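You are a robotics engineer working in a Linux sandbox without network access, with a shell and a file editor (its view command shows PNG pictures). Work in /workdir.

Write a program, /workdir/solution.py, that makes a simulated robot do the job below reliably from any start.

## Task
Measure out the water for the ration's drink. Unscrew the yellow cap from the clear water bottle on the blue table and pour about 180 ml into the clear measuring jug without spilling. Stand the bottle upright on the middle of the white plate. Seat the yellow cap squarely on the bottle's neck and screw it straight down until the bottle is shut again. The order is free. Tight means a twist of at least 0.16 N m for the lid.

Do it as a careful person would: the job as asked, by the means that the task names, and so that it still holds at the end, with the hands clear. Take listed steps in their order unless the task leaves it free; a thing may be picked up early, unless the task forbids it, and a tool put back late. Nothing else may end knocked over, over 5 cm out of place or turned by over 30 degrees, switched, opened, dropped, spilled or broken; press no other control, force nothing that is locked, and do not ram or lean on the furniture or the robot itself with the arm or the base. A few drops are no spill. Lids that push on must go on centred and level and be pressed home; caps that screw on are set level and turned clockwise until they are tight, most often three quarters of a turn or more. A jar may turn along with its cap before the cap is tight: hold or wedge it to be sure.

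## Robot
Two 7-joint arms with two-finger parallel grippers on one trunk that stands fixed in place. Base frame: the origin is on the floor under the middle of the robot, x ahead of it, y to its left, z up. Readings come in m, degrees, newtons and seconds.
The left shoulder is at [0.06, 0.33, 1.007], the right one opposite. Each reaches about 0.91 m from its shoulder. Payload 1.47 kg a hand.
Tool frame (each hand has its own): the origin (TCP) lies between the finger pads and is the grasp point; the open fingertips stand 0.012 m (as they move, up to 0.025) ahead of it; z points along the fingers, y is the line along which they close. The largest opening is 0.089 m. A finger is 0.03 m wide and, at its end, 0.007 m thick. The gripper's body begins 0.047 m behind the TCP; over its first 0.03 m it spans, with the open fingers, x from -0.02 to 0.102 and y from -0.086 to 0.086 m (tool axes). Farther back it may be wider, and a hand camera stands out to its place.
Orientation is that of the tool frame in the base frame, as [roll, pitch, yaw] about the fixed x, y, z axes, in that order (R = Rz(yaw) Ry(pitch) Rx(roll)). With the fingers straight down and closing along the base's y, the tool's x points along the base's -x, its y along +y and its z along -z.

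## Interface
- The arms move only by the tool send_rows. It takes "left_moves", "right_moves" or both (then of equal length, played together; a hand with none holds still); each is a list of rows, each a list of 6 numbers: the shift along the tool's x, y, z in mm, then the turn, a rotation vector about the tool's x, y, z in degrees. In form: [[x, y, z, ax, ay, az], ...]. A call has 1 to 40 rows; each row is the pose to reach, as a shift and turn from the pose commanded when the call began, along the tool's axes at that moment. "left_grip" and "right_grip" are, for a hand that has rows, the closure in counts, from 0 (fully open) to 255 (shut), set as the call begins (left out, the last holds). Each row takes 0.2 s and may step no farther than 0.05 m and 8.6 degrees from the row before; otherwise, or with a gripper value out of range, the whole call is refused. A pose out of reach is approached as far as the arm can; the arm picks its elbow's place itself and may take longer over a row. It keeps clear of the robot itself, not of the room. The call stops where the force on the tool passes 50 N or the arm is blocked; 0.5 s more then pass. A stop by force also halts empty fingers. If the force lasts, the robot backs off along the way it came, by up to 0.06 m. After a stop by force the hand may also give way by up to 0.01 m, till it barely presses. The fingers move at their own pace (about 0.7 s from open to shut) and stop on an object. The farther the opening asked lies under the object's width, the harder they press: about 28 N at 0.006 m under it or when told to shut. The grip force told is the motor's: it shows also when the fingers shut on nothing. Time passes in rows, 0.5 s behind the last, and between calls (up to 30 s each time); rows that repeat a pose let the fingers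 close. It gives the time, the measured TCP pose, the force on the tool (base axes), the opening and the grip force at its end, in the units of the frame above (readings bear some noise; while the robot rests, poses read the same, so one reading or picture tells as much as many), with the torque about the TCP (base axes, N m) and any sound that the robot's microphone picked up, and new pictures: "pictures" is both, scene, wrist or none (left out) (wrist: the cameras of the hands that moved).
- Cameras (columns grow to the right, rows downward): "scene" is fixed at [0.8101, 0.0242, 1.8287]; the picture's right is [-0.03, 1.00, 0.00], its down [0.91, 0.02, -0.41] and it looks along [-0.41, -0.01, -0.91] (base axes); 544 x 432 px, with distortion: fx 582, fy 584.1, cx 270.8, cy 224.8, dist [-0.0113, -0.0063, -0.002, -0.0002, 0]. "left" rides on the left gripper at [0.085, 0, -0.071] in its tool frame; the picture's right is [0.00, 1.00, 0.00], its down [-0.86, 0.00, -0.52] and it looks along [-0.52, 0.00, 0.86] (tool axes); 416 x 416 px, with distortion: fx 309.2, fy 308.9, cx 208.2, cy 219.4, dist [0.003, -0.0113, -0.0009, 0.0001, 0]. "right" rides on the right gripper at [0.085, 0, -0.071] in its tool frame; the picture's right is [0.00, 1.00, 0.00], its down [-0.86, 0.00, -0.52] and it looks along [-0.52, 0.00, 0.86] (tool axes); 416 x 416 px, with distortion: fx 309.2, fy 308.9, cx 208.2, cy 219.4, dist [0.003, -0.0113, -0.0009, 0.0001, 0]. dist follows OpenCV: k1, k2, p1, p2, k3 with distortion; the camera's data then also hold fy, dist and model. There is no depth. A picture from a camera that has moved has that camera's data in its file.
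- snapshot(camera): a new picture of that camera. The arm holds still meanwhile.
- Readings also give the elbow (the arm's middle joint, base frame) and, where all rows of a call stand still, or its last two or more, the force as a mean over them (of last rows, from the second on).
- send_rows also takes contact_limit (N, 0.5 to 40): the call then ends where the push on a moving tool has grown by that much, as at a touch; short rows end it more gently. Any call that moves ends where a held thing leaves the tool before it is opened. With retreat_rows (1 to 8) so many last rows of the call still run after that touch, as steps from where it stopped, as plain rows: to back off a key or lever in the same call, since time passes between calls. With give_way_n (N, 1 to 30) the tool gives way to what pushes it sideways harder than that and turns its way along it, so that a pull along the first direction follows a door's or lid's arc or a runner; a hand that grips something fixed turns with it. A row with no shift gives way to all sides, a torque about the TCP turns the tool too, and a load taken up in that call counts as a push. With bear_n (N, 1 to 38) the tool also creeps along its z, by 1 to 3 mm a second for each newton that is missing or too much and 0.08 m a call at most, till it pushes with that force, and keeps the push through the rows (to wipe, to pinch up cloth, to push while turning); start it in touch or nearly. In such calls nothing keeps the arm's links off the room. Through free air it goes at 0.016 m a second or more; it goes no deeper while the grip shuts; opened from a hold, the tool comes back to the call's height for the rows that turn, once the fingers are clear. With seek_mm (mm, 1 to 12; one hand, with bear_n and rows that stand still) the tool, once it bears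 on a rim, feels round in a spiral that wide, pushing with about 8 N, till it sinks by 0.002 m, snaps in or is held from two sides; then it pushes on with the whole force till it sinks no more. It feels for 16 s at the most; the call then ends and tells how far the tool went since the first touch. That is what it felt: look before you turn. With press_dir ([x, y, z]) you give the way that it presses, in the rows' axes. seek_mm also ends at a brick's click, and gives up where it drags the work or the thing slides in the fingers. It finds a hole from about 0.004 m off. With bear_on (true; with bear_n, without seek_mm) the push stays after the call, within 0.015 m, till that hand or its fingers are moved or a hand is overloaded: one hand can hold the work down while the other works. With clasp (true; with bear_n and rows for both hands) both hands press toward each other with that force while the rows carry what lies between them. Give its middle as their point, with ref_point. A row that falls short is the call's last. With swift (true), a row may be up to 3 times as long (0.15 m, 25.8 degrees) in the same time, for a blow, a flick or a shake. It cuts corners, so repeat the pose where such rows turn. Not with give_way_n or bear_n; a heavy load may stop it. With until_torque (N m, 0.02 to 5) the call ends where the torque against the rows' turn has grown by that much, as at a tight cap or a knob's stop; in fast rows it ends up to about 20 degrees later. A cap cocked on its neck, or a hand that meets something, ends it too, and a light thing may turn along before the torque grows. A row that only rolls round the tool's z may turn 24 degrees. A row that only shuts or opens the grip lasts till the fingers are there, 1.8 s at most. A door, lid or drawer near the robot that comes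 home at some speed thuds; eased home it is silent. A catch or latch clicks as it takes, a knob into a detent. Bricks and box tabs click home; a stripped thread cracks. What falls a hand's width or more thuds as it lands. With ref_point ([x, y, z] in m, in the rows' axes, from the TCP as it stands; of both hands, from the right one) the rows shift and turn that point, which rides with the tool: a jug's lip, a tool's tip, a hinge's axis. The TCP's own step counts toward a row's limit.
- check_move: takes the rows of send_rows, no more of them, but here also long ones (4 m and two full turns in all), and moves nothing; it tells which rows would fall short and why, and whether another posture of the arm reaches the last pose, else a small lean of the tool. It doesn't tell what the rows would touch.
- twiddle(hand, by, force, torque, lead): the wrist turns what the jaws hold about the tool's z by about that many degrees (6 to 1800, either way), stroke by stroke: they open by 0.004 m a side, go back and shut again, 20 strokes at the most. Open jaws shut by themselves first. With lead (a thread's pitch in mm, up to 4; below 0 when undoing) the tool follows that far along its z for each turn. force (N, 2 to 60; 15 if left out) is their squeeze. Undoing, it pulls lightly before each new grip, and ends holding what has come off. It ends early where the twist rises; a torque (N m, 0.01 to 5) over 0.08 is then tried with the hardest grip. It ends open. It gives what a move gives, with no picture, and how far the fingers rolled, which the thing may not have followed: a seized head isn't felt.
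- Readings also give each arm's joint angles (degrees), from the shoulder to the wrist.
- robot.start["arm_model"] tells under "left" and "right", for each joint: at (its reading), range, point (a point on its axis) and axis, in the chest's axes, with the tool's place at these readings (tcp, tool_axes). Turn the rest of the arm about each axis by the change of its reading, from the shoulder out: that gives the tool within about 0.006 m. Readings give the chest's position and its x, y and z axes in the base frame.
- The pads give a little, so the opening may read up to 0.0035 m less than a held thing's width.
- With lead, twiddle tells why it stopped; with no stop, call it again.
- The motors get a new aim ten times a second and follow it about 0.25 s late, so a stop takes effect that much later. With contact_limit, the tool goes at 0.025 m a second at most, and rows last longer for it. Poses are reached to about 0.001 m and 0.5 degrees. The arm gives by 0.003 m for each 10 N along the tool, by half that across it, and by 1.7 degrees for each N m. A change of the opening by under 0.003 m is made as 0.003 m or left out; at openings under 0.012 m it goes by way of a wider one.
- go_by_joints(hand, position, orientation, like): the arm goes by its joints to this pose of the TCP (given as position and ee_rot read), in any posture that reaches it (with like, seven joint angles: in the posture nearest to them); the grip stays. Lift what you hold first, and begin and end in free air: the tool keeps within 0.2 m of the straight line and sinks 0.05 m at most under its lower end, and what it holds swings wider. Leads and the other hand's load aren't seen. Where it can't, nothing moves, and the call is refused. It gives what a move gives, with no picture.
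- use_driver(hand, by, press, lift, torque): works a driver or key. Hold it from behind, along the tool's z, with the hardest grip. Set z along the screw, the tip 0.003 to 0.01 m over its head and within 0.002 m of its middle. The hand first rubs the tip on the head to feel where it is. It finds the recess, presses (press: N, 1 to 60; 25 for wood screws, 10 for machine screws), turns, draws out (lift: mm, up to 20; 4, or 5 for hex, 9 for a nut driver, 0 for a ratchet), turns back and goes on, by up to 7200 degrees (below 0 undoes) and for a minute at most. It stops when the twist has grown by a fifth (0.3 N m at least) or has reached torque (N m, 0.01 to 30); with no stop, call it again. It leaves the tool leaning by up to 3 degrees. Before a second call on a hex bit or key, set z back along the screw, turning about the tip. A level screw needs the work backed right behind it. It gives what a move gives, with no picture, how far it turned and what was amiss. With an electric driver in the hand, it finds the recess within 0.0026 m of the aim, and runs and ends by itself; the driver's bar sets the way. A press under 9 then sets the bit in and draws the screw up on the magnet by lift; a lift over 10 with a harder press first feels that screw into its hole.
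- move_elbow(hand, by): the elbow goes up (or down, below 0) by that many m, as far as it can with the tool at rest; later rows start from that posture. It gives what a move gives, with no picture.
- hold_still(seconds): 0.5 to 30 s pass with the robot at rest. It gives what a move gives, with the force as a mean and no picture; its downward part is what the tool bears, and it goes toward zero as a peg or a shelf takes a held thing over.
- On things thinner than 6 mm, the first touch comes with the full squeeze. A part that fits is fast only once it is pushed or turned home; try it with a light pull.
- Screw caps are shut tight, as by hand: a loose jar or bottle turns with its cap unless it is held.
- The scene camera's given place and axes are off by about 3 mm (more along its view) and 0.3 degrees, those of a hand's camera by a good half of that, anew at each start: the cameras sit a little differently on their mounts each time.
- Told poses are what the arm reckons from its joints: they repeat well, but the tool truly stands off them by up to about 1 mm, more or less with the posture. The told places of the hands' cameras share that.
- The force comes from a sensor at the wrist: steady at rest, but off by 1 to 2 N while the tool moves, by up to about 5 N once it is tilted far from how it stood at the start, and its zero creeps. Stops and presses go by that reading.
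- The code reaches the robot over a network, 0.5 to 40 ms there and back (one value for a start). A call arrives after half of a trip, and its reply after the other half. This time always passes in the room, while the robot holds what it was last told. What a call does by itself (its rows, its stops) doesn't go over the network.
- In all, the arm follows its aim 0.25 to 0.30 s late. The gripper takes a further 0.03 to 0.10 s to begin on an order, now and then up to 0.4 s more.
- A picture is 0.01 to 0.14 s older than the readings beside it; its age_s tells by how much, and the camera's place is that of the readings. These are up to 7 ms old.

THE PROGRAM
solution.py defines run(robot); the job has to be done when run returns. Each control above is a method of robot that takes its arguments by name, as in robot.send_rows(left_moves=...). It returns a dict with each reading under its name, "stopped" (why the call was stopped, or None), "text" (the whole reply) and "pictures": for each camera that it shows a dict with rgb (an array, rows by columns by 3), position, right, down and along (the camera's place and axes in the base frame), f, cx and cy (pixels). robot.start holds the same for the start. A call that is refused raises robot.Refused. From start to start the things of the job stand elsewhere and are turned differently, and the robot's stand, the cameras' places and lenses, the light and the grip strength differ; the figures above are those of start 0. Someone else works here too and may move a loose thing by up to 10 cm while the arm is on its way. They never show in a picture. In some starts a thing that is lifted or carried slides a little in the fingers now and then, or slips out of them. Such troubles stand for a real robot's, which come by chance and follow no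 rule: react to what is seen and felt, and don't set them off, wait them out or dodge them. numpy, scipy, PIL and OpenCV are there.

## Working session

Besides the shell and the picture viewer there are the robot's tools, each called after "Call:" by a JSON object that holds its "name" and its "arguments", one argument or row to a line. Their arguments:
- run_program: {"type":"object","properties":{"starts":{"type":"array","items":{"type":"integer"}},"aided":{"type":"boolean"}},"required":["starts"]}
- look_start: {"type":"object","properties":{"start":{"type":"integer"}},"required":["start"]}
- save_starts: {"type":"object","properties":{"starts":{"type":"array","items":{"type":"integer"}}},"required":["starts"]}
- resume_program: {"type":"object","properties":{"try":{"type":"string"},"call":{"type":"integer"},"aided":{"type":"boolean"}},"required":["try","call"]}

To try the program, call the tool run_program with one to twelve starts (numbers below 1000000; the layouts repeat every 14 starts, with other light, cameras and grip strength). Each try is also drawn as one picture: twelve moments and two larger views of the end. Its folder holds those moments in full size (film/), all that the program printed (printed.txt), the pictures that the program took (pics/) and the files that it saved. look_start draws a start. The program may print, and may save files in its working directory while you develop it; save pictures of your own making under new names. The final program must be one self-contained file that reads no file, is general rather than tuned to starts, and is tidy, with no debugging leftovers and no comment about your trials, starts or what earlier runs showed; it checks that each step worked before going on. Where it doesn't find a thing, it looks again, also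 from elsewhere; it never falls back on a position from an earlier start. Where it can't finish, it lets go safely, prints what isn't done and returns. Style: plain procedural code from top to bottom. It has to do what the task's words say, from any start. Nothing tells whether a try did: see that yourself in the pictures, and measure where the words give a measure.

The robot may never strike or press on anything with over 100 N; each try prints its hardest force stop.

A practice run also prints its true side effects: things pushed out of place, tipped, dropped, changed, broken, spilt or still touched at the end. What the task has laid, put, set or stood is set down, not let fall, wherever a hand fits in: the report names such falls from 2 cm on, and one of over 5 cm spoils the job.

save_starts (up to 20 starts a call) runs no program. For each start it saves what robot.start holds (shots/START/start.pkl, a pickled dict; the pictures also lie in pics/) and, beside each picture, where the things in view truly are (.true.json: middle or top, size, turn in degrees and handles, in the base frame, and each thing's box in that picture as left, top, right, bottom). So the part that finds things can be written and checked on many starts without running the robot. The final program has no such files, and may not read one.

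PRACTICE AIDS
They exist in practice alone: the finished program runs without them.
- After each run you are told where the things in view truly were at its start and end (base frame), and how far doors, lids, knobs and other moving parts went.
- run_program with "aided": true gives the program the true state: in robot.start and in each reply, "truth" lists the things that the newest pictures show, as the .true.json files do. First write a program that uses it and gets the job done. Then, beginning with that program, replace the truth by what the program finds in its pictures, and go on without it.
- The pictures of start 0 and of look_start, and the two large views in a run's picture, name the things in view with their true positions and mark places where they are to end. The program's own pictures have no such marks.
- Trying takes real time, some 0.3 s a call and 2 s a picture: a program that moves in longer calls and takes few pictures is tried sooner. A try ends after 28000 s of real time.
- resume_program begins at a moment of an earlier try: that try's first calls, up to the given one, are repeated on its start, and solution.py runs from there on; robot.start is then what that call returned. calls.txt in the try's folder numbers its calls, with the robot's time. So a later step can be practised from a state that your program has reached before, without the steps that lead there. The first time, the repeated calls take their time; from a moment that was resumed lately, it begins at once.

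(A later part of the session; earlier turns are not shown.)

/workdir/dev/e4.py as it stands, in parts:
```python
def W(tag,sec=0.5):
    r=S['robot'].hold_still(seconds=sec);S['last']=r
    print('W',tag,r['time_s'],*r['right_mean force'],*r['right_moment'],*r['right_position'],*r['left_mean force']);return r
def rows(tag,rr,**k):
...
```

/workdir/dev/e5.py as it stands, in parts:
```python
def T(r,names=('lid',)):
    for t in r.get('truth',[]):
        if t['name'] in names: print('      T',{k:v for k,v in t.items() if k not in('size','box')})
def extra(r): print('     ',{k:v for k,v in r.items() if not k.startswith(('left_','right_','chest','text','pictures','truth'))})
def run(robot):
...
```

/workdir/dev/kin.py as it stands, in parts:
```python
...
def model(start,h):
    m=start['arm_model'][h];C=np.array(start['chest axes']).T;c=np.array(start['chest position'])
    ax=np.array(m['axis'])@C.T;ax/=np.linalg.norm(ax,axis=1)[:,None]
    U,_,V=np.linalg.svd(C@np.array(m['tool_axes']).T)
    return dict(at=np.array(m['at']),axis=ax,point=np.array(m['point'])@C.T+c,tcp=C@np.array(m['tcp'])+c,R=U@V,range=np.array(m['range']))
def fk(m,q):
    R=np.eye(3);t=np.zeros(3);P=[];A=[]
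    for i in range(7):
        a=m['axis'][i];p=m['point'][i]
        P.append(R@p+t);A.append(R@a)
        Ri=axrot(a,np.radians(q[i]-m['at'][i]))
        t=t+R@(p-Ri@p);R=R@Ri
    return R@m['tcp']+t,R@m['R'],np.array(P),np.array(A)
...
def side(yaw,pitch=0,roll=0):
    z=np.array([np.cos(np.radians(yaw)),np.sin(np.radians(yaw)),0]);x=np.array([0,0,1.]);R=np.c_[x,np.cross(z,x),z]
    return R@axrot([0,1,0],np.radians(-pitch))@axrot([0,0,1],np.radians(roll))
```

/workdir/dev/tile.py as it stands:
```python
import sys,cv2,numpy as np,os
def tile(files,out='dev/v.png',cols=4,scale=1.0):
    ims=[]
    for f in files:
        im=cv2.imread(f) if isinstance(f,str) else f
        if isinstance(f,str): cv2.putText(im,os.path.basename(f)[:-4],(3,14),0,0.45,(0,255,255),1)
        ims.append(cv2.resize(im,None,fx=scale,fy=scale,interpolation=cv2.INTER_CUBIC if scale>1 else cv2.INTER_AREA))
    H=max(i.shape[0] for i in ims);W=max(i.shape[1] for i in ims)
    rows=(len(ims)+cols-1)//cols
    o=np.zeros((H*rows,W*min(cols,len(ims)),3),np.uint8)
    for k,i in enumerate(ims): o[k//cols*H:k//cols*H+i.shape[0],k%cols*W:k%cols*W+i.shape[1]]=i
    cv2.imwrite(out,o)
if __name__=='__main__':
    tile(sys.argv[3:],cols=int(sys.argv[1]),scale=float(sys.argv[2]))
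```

```bash
cd /workdir; cut -c1-260 runs/007_start0/printed.txt | head -48;  p=runs/007_start0/pics; python3 dev/tile.py 4 0.9 $(ls $p/*.png | tail -n +4)
```

```text
move t=209.5 stop=None
    left [0.5207, -0.0025, 0.9952] [-180.0, 0.1, 178.9] F [-0.3, -0.1, 0.0] M [0.02, -0.03, -0.01] 0.0316 27.8 [80.0, 86.5, -123.3, 82.9, 90.5, 123.3, 175.2]
      T {'name': 'lid', 'centre': [0.521, -0.002, 0.979], 'yaw': -164.0, 'tilt': 0, 'foot_top_z': [0.973, 0.986]}
move t=212.3 stop=stopped in row 11 (left hand): the force on the tool changed by as much as was asked; the commanded pose now lies on the row's line, as far along as the tool got
    left [0.5202, -0.0037, 0.9788] [-179.7, 0.3, 179.4] F [0.1, -0.3, 0.9] M [0.02, -0.01, 0.0] 0.0316 28.1 [82.3, 86.8, -120.4, 85.4, 89.4, 120.3, 175.3]
      T {'name': 'lid', 'centre': [0.52, -0.004, 0.963], 'yaw': -164.0, 'tilt': 0, 'foot_top_z': [0.956, 0.97]}
      {'stopped': "stopped in row 11 (left hand): the force on the tool changed by as much as was asked; the commanded pose now lies on the row's line, as far along as the tool got", 'time_s': 212.3, "left joints allow a turn about the tool's z of": [350.0, 0.
bear t=213.9 stop=None
    right [0.5205, -0.0035, 0.846] [143.2, -90.0, 81.5] F [-0.65, 0.85, 0.35] M [-0.02, 0.17, 0.01] 0.0588 27.2 [-23.9, 82.4, 51.4, 133.4, -34.9, -72.2, -55.5]
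    left [0.5203, -0.0035, 0.9787] [-179.6, 0.4, 179.4] F [-0.04, -0.35, 4.21] M [0.04, 0.04, -0.01] 0.0316 28.2 [82.3, 86.8, -120.4, 85.5, 89.4, 120.2, 175.3]
      T {'name': 'lid', 'centre': [0.521, -0.004, 0.963], 'yaw': -164.0, 'tilt': 0, 'foot_top_z': [0.956, 0.97]}
      {'stopped': None, 'time_s': 213.9, "left joints allow a turn about the tool's z of": [350.0, 0.0], 'stops so far': '1, the hardest at 58 N'}
tw t=232.2 stop=the twist at the wrist rose to the torque asked for
    right [0.5208, -0.0038, 0.846] [-103.1, -90.0, -31.8] F [0.46, -0.24, 0.55] M [-0.07, 0.11, 0.0] 0.0588 27.2 [-23.9, 82.4, 51.4, 133.4, -35.0, -72.2, -55.5]
    left [0.5206, -0.0031, 0.9756] [179.8, -0.2, -35.9] F [-0.48, -0.13, 0.1] M [0.03, -0.06, 0.0] 0.0473 0.1 [90.5, 63.2, -96.5, 86.8, 63.7, 97.3, -35.4]
      {'stopped': 'the twist at the wrist rose to the torque asked for', 'time_s': 232.2, 'stops so far': '1, the hardest at 58 N', 'fingers rolled': 261.0, 'strokes': 3}
      T {'name': 'lid', 'centre': [0.521, -0.004, 0.96], 'yaw': -70.0, 'tilt': 0, 'foot_top_z': [0.954, 0.967]}
grip t=233.5 stop=None
    left [0.5205, -0.0033, 0.9756] [179.7, -0.2, -35.9] F [-0.61, -0.2, 0.26] M [0.0, -0.05, -0.01] 0.0312 27.9 [90.5, 63.2, -96.5, 86.8, 63.7, 97.3, -35.4]
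      T {'name': 'lid', 'centre': [0.521, -0.003, 0.96], 'yaw': -70.0, 'tilt': 0, 'foot_top_z': [0.954, 0.967]}
turn t=235.5 stop=None
    right [0.5208, -0.0037, 0.846] [-90.2, -90.0, -45.3] F [-0.14, 0.43, 0.58] M [-0.06, 0.16, -0.32] 0.0588 27.1 [-23.6, 82.6, 51.6, 133.4, -34.3, -72.8, -55.9]
    left [0.5205, -0.0032, 0.9756] [179.7, -0.1, -37.6] F [-0.46, -0.55, -0.08] M [0.04, -0.05, 0.3] 0.0312 27.7 [90.5, 62.9, -96.2, 86.7, 63.4, 97.1, -37.0]
      T {'name': 'lid', 'centre': [0.521, -0.003, 0.96], 'yaw': -71.0, 'tilt': 0, 'foot_top_z': [0.954, 0.967]}
      {'stopped': None, 'time_s': 235.5, "left joints allow a turn about the tool's z of": [160.0, -210.0], 'stops so far': '1, the hardest at 58 N'}
turn t=237.4 stop=None
    right [0.5208, -0.0037, 0.846] [81.3, -90.0, 143.3] F [-0.31, 0.55, 0.66] M [-0.07, 0.17, -0.29] 0.0588 27.1 [-23.6, 82.6, 51.6, 133.4, -34.4, -72.8, -55.9]
    left [0.5205, -0.0033, 0.9756] [179.7, -0.1, -39.4] F [-0.29, -0.49, -0.01] M [0.03, -0.04, 0.29] 0.0312 27.4 [90.5, 62.6, -96.0, 86.7, 63.1, 96.9, -38.7]
      T {'name': 'lid', 'centre': [0.521, -0.004, 0.96], 'yaw': -73.0, 'tilt': 0, 'foot_top_z': [0.954, 0.967]}
      {'stopped': None, 'time_s': 237.4, "left joints allow a turn about the tool's z of": [150.0, -210.0], 'stops so far': '1, the hardest at 58 N'}
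turn t=239.4 stop=None
    right [0.5208, -0.0037, 0.8459] [67.8, -90.0, 156.7] F [-0.38, 0.43, 0.69] M [-0.05, 0.14, -0.33] 0.0588 27.6 [-23.6, 82.6, 51.6, 133.4, -34.4, -72.8, -55.9]
    left [0.5205, -0.0033, 0.9756] [179.7, -0.1, -41.4] F [-0.11, -0.31, -0.04] M [0.0, -0.03, 0.29] 0.0312 27.8 [90.5, 62.3, -95.7, 86.7, 62.8, 96.7, -40.6]
      T {'name': 'lid', 'centre': [0.521, -0.004, 0.96], 'yaw': -75.0, 'tilt': 0, 'foot_top_z': [0.954, 0.967]}
      {'stopped': None, 'time_s': 239.4, "left joints allow a turn about the tool's z of": [150.0, -220.0], 'stops so far': '1, the hardest at 58 N'}
grip t=240.9 stop=None
    left [0.5204, -0.0035, 0.9754] [179.7, -0.1, -42.1] F [-0.36, -0.18, -0.19] M [0.01, -0.04, 0.0] 0.0888 0.1 [90.6, 62.2, -95.6, 86.8, 62.7, 96.6, -41.2]
      T {'name': 'lid', 'centre': [0.521, -0.004, 0.96], 'yaw': -74.0, 'tilt': 0, 'foot_top_z': [0.954, 0.967]}
move t=242.9 stop=None
    left [0.5199, -0.0031, 1.1757] [-180.0, -0.3, -42.2] F [-0.6, -0.4, -0.3] M [0.06, -0.08, -0.01] 0.0888 0.1 [60.1, 47.0, -86.9, 34.3, 60.5, 122.4, -24.0]
move t=248.7 stop=None
    left [0.2993, 0.4203, 1.2496] [-179.9, 0.0, 179.9] F [-0.3, -0.4, -0.2] M [0.06, -0.03, 0.01] 0.0888 0.1 [95.0, -61.6, -26.4, 89.0, -40.0, 142.7, -132.2]
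grip t=250.0 stop=None
    right [0.5207, -0.0038, 0.8459] [-130.0, -90.0, -4.8] F [-0.05, 0.06, 0.76] M [-0.05, 0.13, 0.02] 0.0888 0.1 [-23.9, 82.4, 51.4, 133.4, -35.0, -72.2, -55.5]
move t=251.2 stop=None
    right [0.4716, -0.0534, 0.8459] [136.9, -90.0, 88.0] F [0.0, 0.3, 0.8] M [-0.04, 0.13, -0.03] 0.0888 0.1 [-29.7, 79.4, 45.8, 145.4, -40.6, -78.5, -56.6]
move t=253.9 stop=None
    right [0.4706, -0.0525, 1.1457] [93.3, -90.0, 132.5] F [-0.2, 0.6, 0.8] M [-0.05, 0.12, -0.08] 0.0888 0.1 [-75.3, 41.6, 115.6, 157.2, 2.0, -47.4, -38.2]
```

View /workdir/dev/v.png

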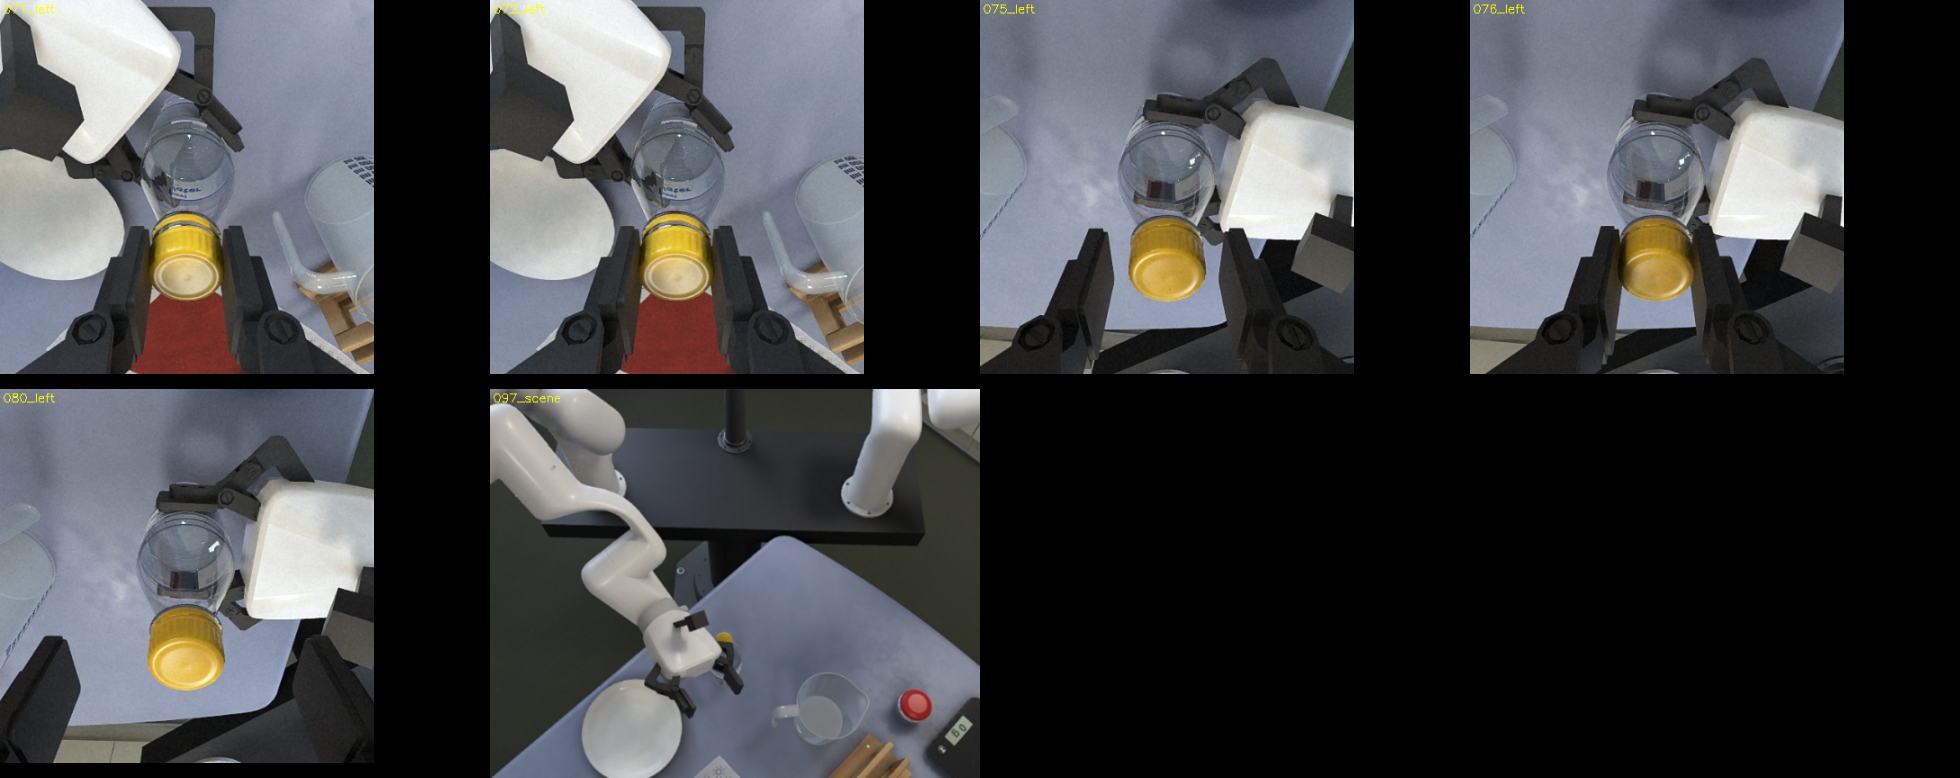

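```bash
cd /workdir; cat > dev/t3.py <<'E'
import pickle,sys;sys.path.insert(0,'dev')
from kin import *
d=pickle.load(open('shots/0/start.pkl','rb'));m=model(d,'right')
def ikf(m,p,R,q,it=80):
    q=np.array(q,float)
    for _ in range(it):
        pp,RR,P,A=fk(m,q)
        e=np.r_[p-pp,0.3*Rot.from_matrix(R@RR.T).as_rotvec()]
        if np.linalg.norm(e)<2e-4: return q
        J=np.vstack([np.cross(A,pp-P).T,0.3*A.T])[:,:6]
        d=J.T@np.linalg.solve(J@J.T+1e-4*np.eye(6),e)
        d*=min(1,0.2/np.abs(d).max())
        q[:6]+=np.degrees(d)
    return None
for j7 in (135,):
  for z in (0.845,1.03):
    for r in (0.30,0.38,0.46,0.56,0.68,0.80,0.85):
        for dl in (-15,0,15,30,45,60,75):
            p=np.array([0.06+r,-0.33,z])
            q=np.array([-40,70,55,90,160,50,j7.real]);p0=np.array([0.84,-0.33,0.845])
            for s in np.linspace(0,1,12):
                if q is not None:q=ikf(m,p0+(p-p0)*s,side(dl*s),q)
            if q is None: print(z,r,dl,'-');continue
            _,_,P,A=fk(m,q)
            print(z,r,dl,np.round(q).astype(int),'elbow',np.round(P[3],2),'wrist',np.round(P[5],2))
E
python3 dev/t3.py
```

```text
0.845 0.3 -15 [-59  53  26 184 147 128 135] elbow [ 0.22 -0.54  1.15] wrist [ 0.11 -0.32  0.9 ]
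0.845 0.3 0 [-107   45   33  181  111   79  135] elbow [ 0.02 -0.57  1.18] wrist [ 0.11 -0.38  0.9 ]
0.845 0.3 15 -
0.845 0.3 30 -
0.845 0.3 45 [-217  164   15  151   97  -91  135] elbow [ 0.03 -0.32  0.71] wrist [ 0.22 -0.54  0.9 ]
0.845 0.3 60 -
0.845 0.3 75 -
0.845 0.38 -15 [-70  52  50 174 164 112 135] elbow [ 0.18 -0.55  1.16] wrist [ 0.19 -0.32  0.9 ]
0.845 0.38 0 [-94  50  51 172 138  81 135] elbow [ 0.08 -0.58  1.17] wrist [ 0.19 -0.38  0.9 ]
0.845 0.38 15 [-120   71   60  164  118   38  135] elbow [-0.05 -0.6   1.08] wrist [ 0.22 -0.45  0.9 ]
0.845 0.38 30 [-136  114   67  153  105  -16  135] elbow [-0.09 -0.55  0.87] wrist [ 0.25 -0.5   0.9 ]
0.845 0.38 45 [-146  163   71  140   95  -72  135] elbow [ 0.03 -0.41  0.72] wrist [ 0.3  -0.54  0.9 ]
0.845 0.38 60 -
0.845 0.38 75 -
0.845 0.46 -15 [-67  54  57 162 172 101 135] elbow [ 0.2  -0.55  1.15] wrist [ 0.27 -0.32  0.9 ]
0.845 0.46 0 [-84  55  58 159 150  77 135] elbow [ 0.13 -0.58  1.15] wrist [ 0.27 -0.38  0.9 ]
0.845 0.46 15 [-101   70   64  152  131   44  135] elbow [ 0.05 -0.62  1.08] wrist [ 0.3  -0.45  0.9 ]
0.845 0.46 30 [-112  102   74  140  114    1  135] elbow [ 0.   -0.61  0.93] wrist [ 0.33 -0.5   0.9 ]
0.845 0.46 45 -
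0.845 0.46 60 -
0.845 0.46 75 -
0.845 0.56 -15 [-59  57  57 143 178  90 135] elbow [ 0.23 -0.53  1.14] wrist [ 0.37 -0.32  0.9 ]
0.845 0.56 0 [-72  60  59 141 158  69 135] elbow [ 0.18 -0.57  1.13] wrist [ 0.37 -0.38  0.9 ]
0.845 0.56 15 [-85  74  66 134 138  41 135] elbow [ 0.13 -0.61  1.07] wrist [ 0.4  -0.45  0.9 ]
0.845 0.56 30 [-92 104  80 122 118   2 135] elbow [ 0.1  -0.61  0.93] wrist [ 0.43 -0.5   0.9 ]
0.845 0.56 45 -
0.845 0.56 60 -
0.845 0.56 75 -
0.845 0.68 -15 [-46  61  53 118 182  77 135] elbow [ 0.28 -0.49  1.12] wrist [ 0.49 -0.32  0.9 ]
0.845 0.68 0 [-58  68  59 116 162  58 135] elbow [ 0.25 -0.54  1.09] wrist [ 0.49 -0.38  0.9 ]
0.845 0.68 15 [-68  83  70 107 140  31 135] elbow [ 0.22 -0.58  1.02] wrist [ 0.52 -0.45  0.9 ]
0.845 0.68 30 [-68 118 100  93 108 -14 135] elbow [ 0.21 -0.55  0.88] wrist [ 0.55 -0.5   0.9 ]
0.845 0.68 45 -
0.845 0.68 60 -
0.845 0.68 75 -
0.845 0.8 -15 [-29  69  46  84 185  60 135] elbow [ 0.33 -0.44  1.08] wrist [ 0.61 -0.32  0.9 ]
0.845 0.8 0 [-41  78  59  82 161  42 135] elbow [ 0.31 -0.49  1.04] wrist [ 0.61 -0.38  0.9 ]
0.845 0.8 15 [-47  99  85  69 128  11 135] elbow [ 0.29 -0.51  0.95] wrist [ 0.64 -0.45  0.9 ]
0.845 0.8 30 -
0.845 0.8 45 -
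0.845 0.8 60 -
0.845 0.8 75 -
0.845 0.85 -15 [-20  75  42  64 187  50 135] elbow [ 0.35 -0.4   1.04] wrist [ 0.66 -0.32  0.9 ]
0.845 0.85 0 [-32  86  62  60 158  32 135] elbow [ 0.33 -0.45  1.  ] wrist [ 0.66 -0.38  0.9 ]
0.845 0.85 15 -
0.845 0.85 30 -
0.845 0.85 45 -
0.845 0.85 60 -
0.845 0.85 75 -
1.03 0.3 -15 [-194  101  199  190  244   -3  135] elbow [-0.22 -0.24  1.  ] wrist [ 0.11 -0.32  1.08]
1.03 0.3 0 [-180   92  145  186  190    5  135] elbow [-0.23 -0.36  1.04] wrist [ 0.11 -0.38  1.08]
1.03 0.3 15 [-165   91  120  176  165   -4  135] elbow [-0.21 -0.45  1.03] wrist [ 0.14 -0.45  1.08]
1.03 0.3 30 [-148   98  110  165  154  -18  135] elbow [-0.16 -0.53  0.99] wrist [ 0.17 -0.5   1.08]
1.03 0.3 45 [-132  107  108  153  149  -34  135] elbow [-0.09 -0.58  0.94] wrist [ 0.22 -0.54  1.08]
1.03 0.3 60 [-116  115  112  141  146  -50  135] elbow [-0.01 -0.6   0.9 ] wrist [ 0.28 -0.57  1.08]
1.03 0.3 75 [-99 121 118 129 146 -65 135] elbow [ 0.07 -0.6   0.88] wrist [ 0.35 -0.58  1.08]
1.03 0.38 -15 [-149   53  157  178  218   54  135] elbow [-0.11 -0.45  1.22] wrist [ 0.19 -0.32  1.08]
1.03 0.38 0 [-149   62  134  175  186   36  135] elbow [-0.13 -0.49  1.17] wrist [ 0.19 -0.38  1.08]
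1.03 0.38 15 [-141   72  115  167  164   16  135] elbow [-0.12 -0.54  1.12] wrist [ 0.22 -0.45  1.08]
1.03 0.38 30 [-129   86  106  155  152   -4  135] elbow [-0.08 -0.59  1.04] wrist [ 0.25 -0.5   1.08]
1.03 0.38 45 [-116  100  106  142  145  -26  135] elbow [-0.02 -0.61  0.97] wrist [ 0.3  -0.54  1.08]
1.03 0.38 60 [-100  113  113  129  140  -47  135] elbow [ 0.06 -0.61  0.91] wrist [ 0.36 -0.57  1.08]
1.03 0.38 75 [-82 121 124 115 138 -67 135] elbow [ 0.14 -0.59  0.88] wrist [ 0.43 -0.58  1.08]
1.03 0.46 -15 [-122   38  130  164  209   65  135] elbow [ 0.01 -0.48  1.26] wrist [ 0.27 -0.32  1.08]
1.03 0.46 0 [-125   49  118  162  184   46  135] elbow [-0.02 -0.53  1.22] wrist [ 0.27 -0.38  1.08]
1.03 0.46 15 [-120   63  106  154  164   25  135] elbow [-0.02 -0.57  1.15] wrist [ 0.3  -0.45  1.08]
1.03 0.46 30 [-112   79  102  142  151    2  135] elbow [ 0.   -0.61  1.07] wrist [ 0.33 -0.5   1.08]
1.03 0.46 45 [-100   98  105  128  141  -24  135] elbow [ 0.06 -0.63  0.98] wrist [ 0.38 -0.54  1.08]
1.03 0.46 60 [-84 113 117 113 134 -50 135] elbow [ 0.14 -0.6   0.91] wrist [ 0.44 -0.57  1.08]
1.03 0.46 75 [-61 122 138  97 127 -75 135] elbow [ 0.22 -0.55  0.88] wrist [ 0.51 -0.58  1.08]
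1.03 0.56 -15 [-91  32 100 145 204  65 135] elbow [ 0.11 -0.48  1.26] wrist [ 0.37 -0.32  1.08]
1.03 0.56 0 [-97  43  98 143 183  48 135] elbow [ 0.09 -0.53  1.22] wrist [ 0.37 -0.38  1.08]
1.03 0.56 15 [-97  58  94 135 164  28 135] elbow [ 0.08 -0.58  1.16] wrist [ 0.4  -0.45  1.08]
1.03 0.56 30 [-92  78  96 123 149   2 135] elbow [ 0.1  -0.62  1.08] wrist [ 0.43 -0.5   1.08]
1.03 0.56 45 [-81  99 107 108 135 -27 135] elbow [ 0.16 -0.61  0.98] wrist [ 0.48 -0.54  1.08]
1.03 0.56 60 [-57 117 136  89 118 -62 135] elbow [ 0.24 -0.54  0.91] wrist [ 0.54 -0.57  1.08]
1.03 0.56 75 -
1.03 0.68 -15 [-55  33  66 119 203  58 135] elbow [ 0.2  -0.45  1.24] wrist [ 0.49 -0.32  1.08]
1.03 0.68 0 [-68  45  76 117 183  43 135] elbow [ 0.19 -0.51  1.21] wrist [ 0.49 -0.38  1.08]
1.03 0.68 15 [-72  61  82 109 163  22 135] elbow [ 0.19 -0.56  1.14] wrist [ 0.52 -0.45  1.08]
1.03 0.68 30 [-69  82  94  94 143  -5 135] elbow [ 0.21 -0.58  1.05] wrist [ 0.55 -0.5   1.08]
1.03 0.68 45 [-47 110 134  73 109 -49 135] elbow [ 0.28 -0.52  0.94] wrist [ 0.6  -0.54  1.08]
1.03 0.68 60 -
1.03 0.68 75 -
1.03 0.8 -15 [-24  43  37  86 206  44 135] elbow [ 0.28 -0.39  1.19] wrist [ 0.61 -0.32  1.08]
1.03 0.8 0 [-41  54  58  83 183  31 135] elbow [ 0.28 -0.46  1.16] wrist [ 0.61 -0.38  1.08]
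1.03 0.8 15 [-47  71  77  71 157   8 135] elbow [ 0.29 -0.5   1.09] wrist [ 0.64 -0.45  1.08]
1.03 0.8 30 -
1.03 0.8 45 -
1.03 0.8 60 -
1.03 0.8 75 -
1.03 0.85 -15 [-11  51  22  66 212  35 135] elbow [ 0.32 -0.36  1.15] wrist [ 0.66 -0.32  1.08]
1.03 0.85 0 [-29  61  50  63 183  22 135] elbow [ 0.32 -0.43  1.12] wrist [ 0.66 -0.38  1.08]
1.03 0.85 15 [-31  82  87  41 143  -6 135] elbow [ 0.34 -0.43  1.05] wrist [ 0.69 -0.45  1.08]
1.03 0.85 30 -
1.03 0.85 45 -
1.03 0.85 60 -
1.03 0.85 75 -
```

```bash
cd /workdir; python3 - <<'E'
s=open('dev/t3.py').read()
s=s[:s.index('for j7')]+'''
for j7 in (150,):
  for r in (0.26,0.32,0.40,0.5,0.62,0.78,0.85):
    for dl in (-8,-15,-25,-40,-55,-70):
        o=''
        for z in (0.845,1.03):
            p=np.array([0.06+r,-0.33,z])
            q=np.array([-10,60,45,120,-160,80,j7]);p0=np.array([0.72,-0.33,0.845])
            for s in np.linspace(0,1,12):
                if q is not None:q=ikf(m,p0+(p-p0)*s,side(-30+(dl+30)*s),q)
            if q is None: o+=' | -';continue
            _,_,P,A=fk(m,q)
            o+=f" | {np.round(q).astype(int)} e{np.round(P[3],2)}"
        print(r,dl,o)
'''
exec(s)
E
```

```text
0.26 -8  | [ -31   47    2  189 -215  140  150] e[ 0.28 -0.46  1.17] | [-202  123  181  190 -146  -27  150] e[-0.19 -0.23  0.89]
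0.26 -15  | [ -34   57   21  188 -195  150  150] e[ 0.3  -0.47  1.12] | [-215  134  203  189 -122  -42  150] e[-0.13 -0.17  0.84]
0.26 -25  | [ -36   72   39  184 -173  162  150] e[ 0.31 -0.48  1.06] | -
0.26 -40  | [ -37   90   54  174 -156  177  150] e[ 0.32 -0.47  0.97] | -
0.26 -55  | [ -37  104   62  164 -150  187  150] e[ 0.31 -0.46  0.91] | -
0.26 -70  | [ -37  114   70  153 -149  195  150] e[ 0.3  -0.45  0.87] | [ -17  117  114  154 -119  220  150] e[ 0.33 -0.37  0.89]
0.32 -8  | [ -57   36   32  184 -203  116  150] e[ 0.2  -0.49  1.22] | [-180   81  178  185 -151   17  150] e[-0.22 -0.33  1.11]
0.32 -15  | [ -52   44   41  183 -185  127  150] e[ 0.23 -0.49  1.19] | [-186   81  199  184 -130   15  150] e[-0.22 -0.28  1.1 ]
0.32 -25  | [ -47   57   52  179 -164  141  150] e[ 0.27 -0.49  1.14] | [-213  103  232  180  -97  -15  150] e[-0.16 -0.14  0.97]
0.32 -40  | [ -42   76   61  169 -148  158  150] e[ 0.31 -0.49  1.05] | -
0.32 -55  | [ -39   91   68  158 -142  172  150] e[ 0.32 -0.48  0.98] | -
0.32 -70  | [ -37  103   74  146 -141  182  150] e[ 0.32 -0.46  0.93] | -
0.4 -8  | [ -64   37   50  172 -191  102  150] e[ 0.18 -0.49  1.22] | [-159   46  160  173 -159   45  150] e[-0.1  -0.41  1.25]
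0.4 -15  | [ -57   40   53  172 -177  110  150] e[ 0.21 -0.49  1.21] | [-165   42  175  172 -143   49  150] e[-0.09 -0.38  1.26]
0.4 -25  | [ -49   48   58  168 -160  122  150] e[ 0.25 -0.48  1.18] | [-179   38  200  169 -121   50  150] e[-0.08 -0.31  1.27]
0.4 -40  | [ -42   61   64  159 -142  137  150] e[ 0.29 -0.47  1.13] | -
0.4 -55  | [ -37   75   68  147 -133  152  150] e[ 0.32 -0.46  1.06] | -
0.4 -70  | [ -33   87   73  134 -131  164  150] e[ 0.33 -0.45  1.01] | -
0.5 -8  | [ -57   40   51  155 -185   90  150] e[ 0.21 -0.49  1.21] | [-128   26  131  155 -163   54  150] e[ 0.03 -0.43  1.29]
0.5 -15  | [ -50   41   51  154 -173   97  150] e[ 0.23 -0.47  1.21] | [-135   20  143  155 -150   58  150] e[ 0.04 -0.4   1.3 ]
0.5 -25  | [ -42   43   53  151 -157  105  150] e[ 0.25 -0.45  1.2 ] | [-159   13  174  152 -132   61  150] e[ 0.05 -0.34  1.3 ]
0.5 -40  | [ -33   50   55  143 -138  116  150] e[ 0.29 -0.43  1.17] | [ 119   29 -102  143 -101   48  150] e[ 0.04 -0.19  1.27]
0.5 -55  | [ -26   57   57  130 -125  126  150] e[ 0.32 -0.41  1.14] | -
0.5 -70  | [ -21   65   59  116 -116  136  150] e[ 0.34 -0.39  1.1 ] | -
0.62 -8  | [ -44   46   45  131 -181   77  150] e[ 0.26 -0.47  1.18] | [ -72   21   78  132 -165   51  150] e[ 0.14 -0.42  1.28]
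0.62 -15  | [ -37   44   42  131 -170   82  150] e[ 0.27 -0.44  1.19] | [ -59   14   67  131 -153   55  150] e[ 0.15 -0.38  1.29]
0.62 -25  | [ -27   44   39  128 -155   88  150] e[ 0.28 -0.41  1.19] | [   2    8    9  128 -136   56  150] e[ 0.15 -0.32  1.29]
0.62 -40  | [ -12   45   32  119 -133   94  150] e[ 0.3  -0.35  1.18] | [ 81  42 -77 119 -97  35 150] e[ 0.14 -0.14  1.22]
0.62 -55  | [  13   47   11  105 -107   90  150] e[ 0.3  -0.26  1.17] | -
0.62 -70  | - | -
0.78 -8  | [ -25   59   34   91 -178   56  150] e[ 0.32 -0.42  1.12] | [ -22   36   29   91 -163   38  150] e[ 0.26 -0.38  1.22]
0.78 -15  | [ -16   57   27   90 -165   60  150] e[ 0.33 -0.38  1.13] | [  -5   34   10   91 -150   40  150] e[ 0.27 -0.34  1.22]
0.78 -25  | [  -2   56   13   86 -146   63  150] e[ 0.33 -0.33  1.13] | [  26   38  -26   87 -126   36  150] e[ 0.27 -0.26  1.21]
0.78 -40  | - | -
0.78 -55  | - | -
0.78 -70  | - | -
0.85 -8  | [ -16   70   29   64 -176   43  150] e[ 0.35 -0.38  1.06] | [  -8   50   14   64 -159   26  150] e[ 0.32 -0.35  1.16]
0.85 -15  | [  -6   68   16   63 -160   46  150] e[ 0.35 -0.35  1.07] | [   7   50   -8   63 -140   26  150] e[ 0.32 -0.31  1.16]
0.85 -25  | [  12   71  -12   56 -128   43  150] e[ 0.35 -0.28  1.05] | -
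0.85 -40  | - | -
0.85 -55  | - | -
0.85 -70  | - | -
```

```bash
cd /workdir; cat > dev/cam.py <<'E'
import numpy as np,cv2,json,pickle
def project(c,P):
    d=np.asarray(P,float)-c['position'];z=d@np.asarray(c['along']);x=d@np.asarray(c['right'])/z;y=d@np.asarray(c['down'])/z
    k1,k2,p1,p2,k3=c['dist'];r2=x*x+y*y;g=1+r2*(k1+r2*(k2+r2*k3))
    return np.stack([c['f']*(x*g+2*p1*x*y+p2*(r2+2*x*x))+c['cx'],c['fy']*(y*g+p1*(r2+2*y*y)+2*p2*x*y)+c['cy']],-1)
def rays(c,uv):
    K=np.array([[c['f'],0,c['cx']],[0,c['fy'],c['cy']],[0,0,1]])
    n=cv2.undistortPoints(np.asarray(uv,float).reshape(-1,1,2),K,np.asarray(c['dist'],float)).reshape(-1,2)
    return n[:,:1]*c['right']+n[:,1:]*c['down']+c['along']
def onz(c,uv,z):
    d=rays(c,uv);return c['position']+d*((z-c['position'][2])/d[:,2:])
def load(png):
    c=json.load(open(png[:-4]+'.json'))
    for k in('position','right','down','along','dist'):c[k]=np.array(c[k],float)
    c['rgb']=cv2.imread(png)[:,:,::-1].copy();return c
def start(s): return pickle.load(open(f'/workdir/shots/{s}/start.pkl','rb'))
def things(s):
    o={}
    for c in ('scene','left','right'):
        for t in json.load(open(f'/workdir/shots/{s}/pics/000_{c}.true.json'))['things']: o[t['name']]=t
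    return o
E
python3 - <<'E'
import sys;sys.path.insert(0,'dev')
from cam import *
np.set_printoptions(precision=3,suppress=True)
c=start(0)['pictures']['scene']
print(onz(c,[(272,58),(57,150),(484,159),(478,50),(123,118),(419,120),(325,165)],0.74))
c=start(15)['pictures']['scene']
for z in (0.74,1.0,1.3,1.5,1.6):print(z,project(c,[-0.05,0,z]))
# rectified views: bottle on a vertical plane, jug rim on a level plane
def plane(c,o,ex,ey,w,h,res):
    u,v=np.meshgrid(np.arange(w)-w/2,h/2-np.arange(h));P=o+(u[...,None]*ex+v[...,None]*ey)*res
    uv=project(c,P).astype(np.float32);return cv2.remap(c['rgb'][:,:,::-1],uv[...,0],uv[...,1],cv2.INTER_CUBIC)
outs=[]
c=load('runs/003_start0/pics/005_right.png')
for cc,o in((c,np.array([0.52,-0.004,0.86])),(start(13)['pictures']['scene'],np.array([0.517,-0.12,0.86]))):
    d=o-cc['position'];d[2]=0;d/=np.linalg.norm(d);ex=np.cross(d,[0,0,1])
    im=plane(cc,o,ex,np.array([0,0,1.]),400,960,0.00025)
    for k in range(0,24): cv2.line(im,(0,920-40*k),(25,920-40*k),(0,255,255),1);cv2.putText(im,str(k*10),(28,924-40*k),0,0.4,(0,255,255),1)
    outs.append(im)
j=[]
for s,cam in((2,'left'),(5,'left'),(4,'left'),(1,'left')):
    t=things(s)['measuring jug'];a=np.radians(t['yaw']);ex=np.array([np.cos(a),np.sin(a),0]);ey=np.cross([0,0,1],ex)
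    im=plane(start(s)['pictures'][cam],np.array([*t['centre'][:2],0.894]),ex,ey,480,480,0.0005)
    for k in range(-10,11,2): cv2.line(im,(240+20*k,236),(240+20*k,244),(0,255,255),1);cv2.line(im,(236,240+20*k),(244,240+20*k),(0,255,255),1)
    j.append(im)
outs.append(np.vstack([np.hstack(j[:2]),np.hstack(j[2:])]))
cv2.imwrite('dev/v.png',np.hstack(outs))
E
```

```text
[[-0.102  0.002  0.74 ]
 [ 0.16  -0.459  0.74 ]
 [ 0.157  0.467  0.74 ]
 [-0.14   0.489  0.74 ]
 [ 0.074 -0.326  0.74 ]
 [ 0.061  0.334  0.74 ]
 [ 0.181  0.123  0.74 ]]
0.74 [148.607 281.346]
1.0 [145.384 214.546]
1.3 [141.499 132.948]
1.5 [138.809  75.702]
1.6 [137.435  46.188]
```

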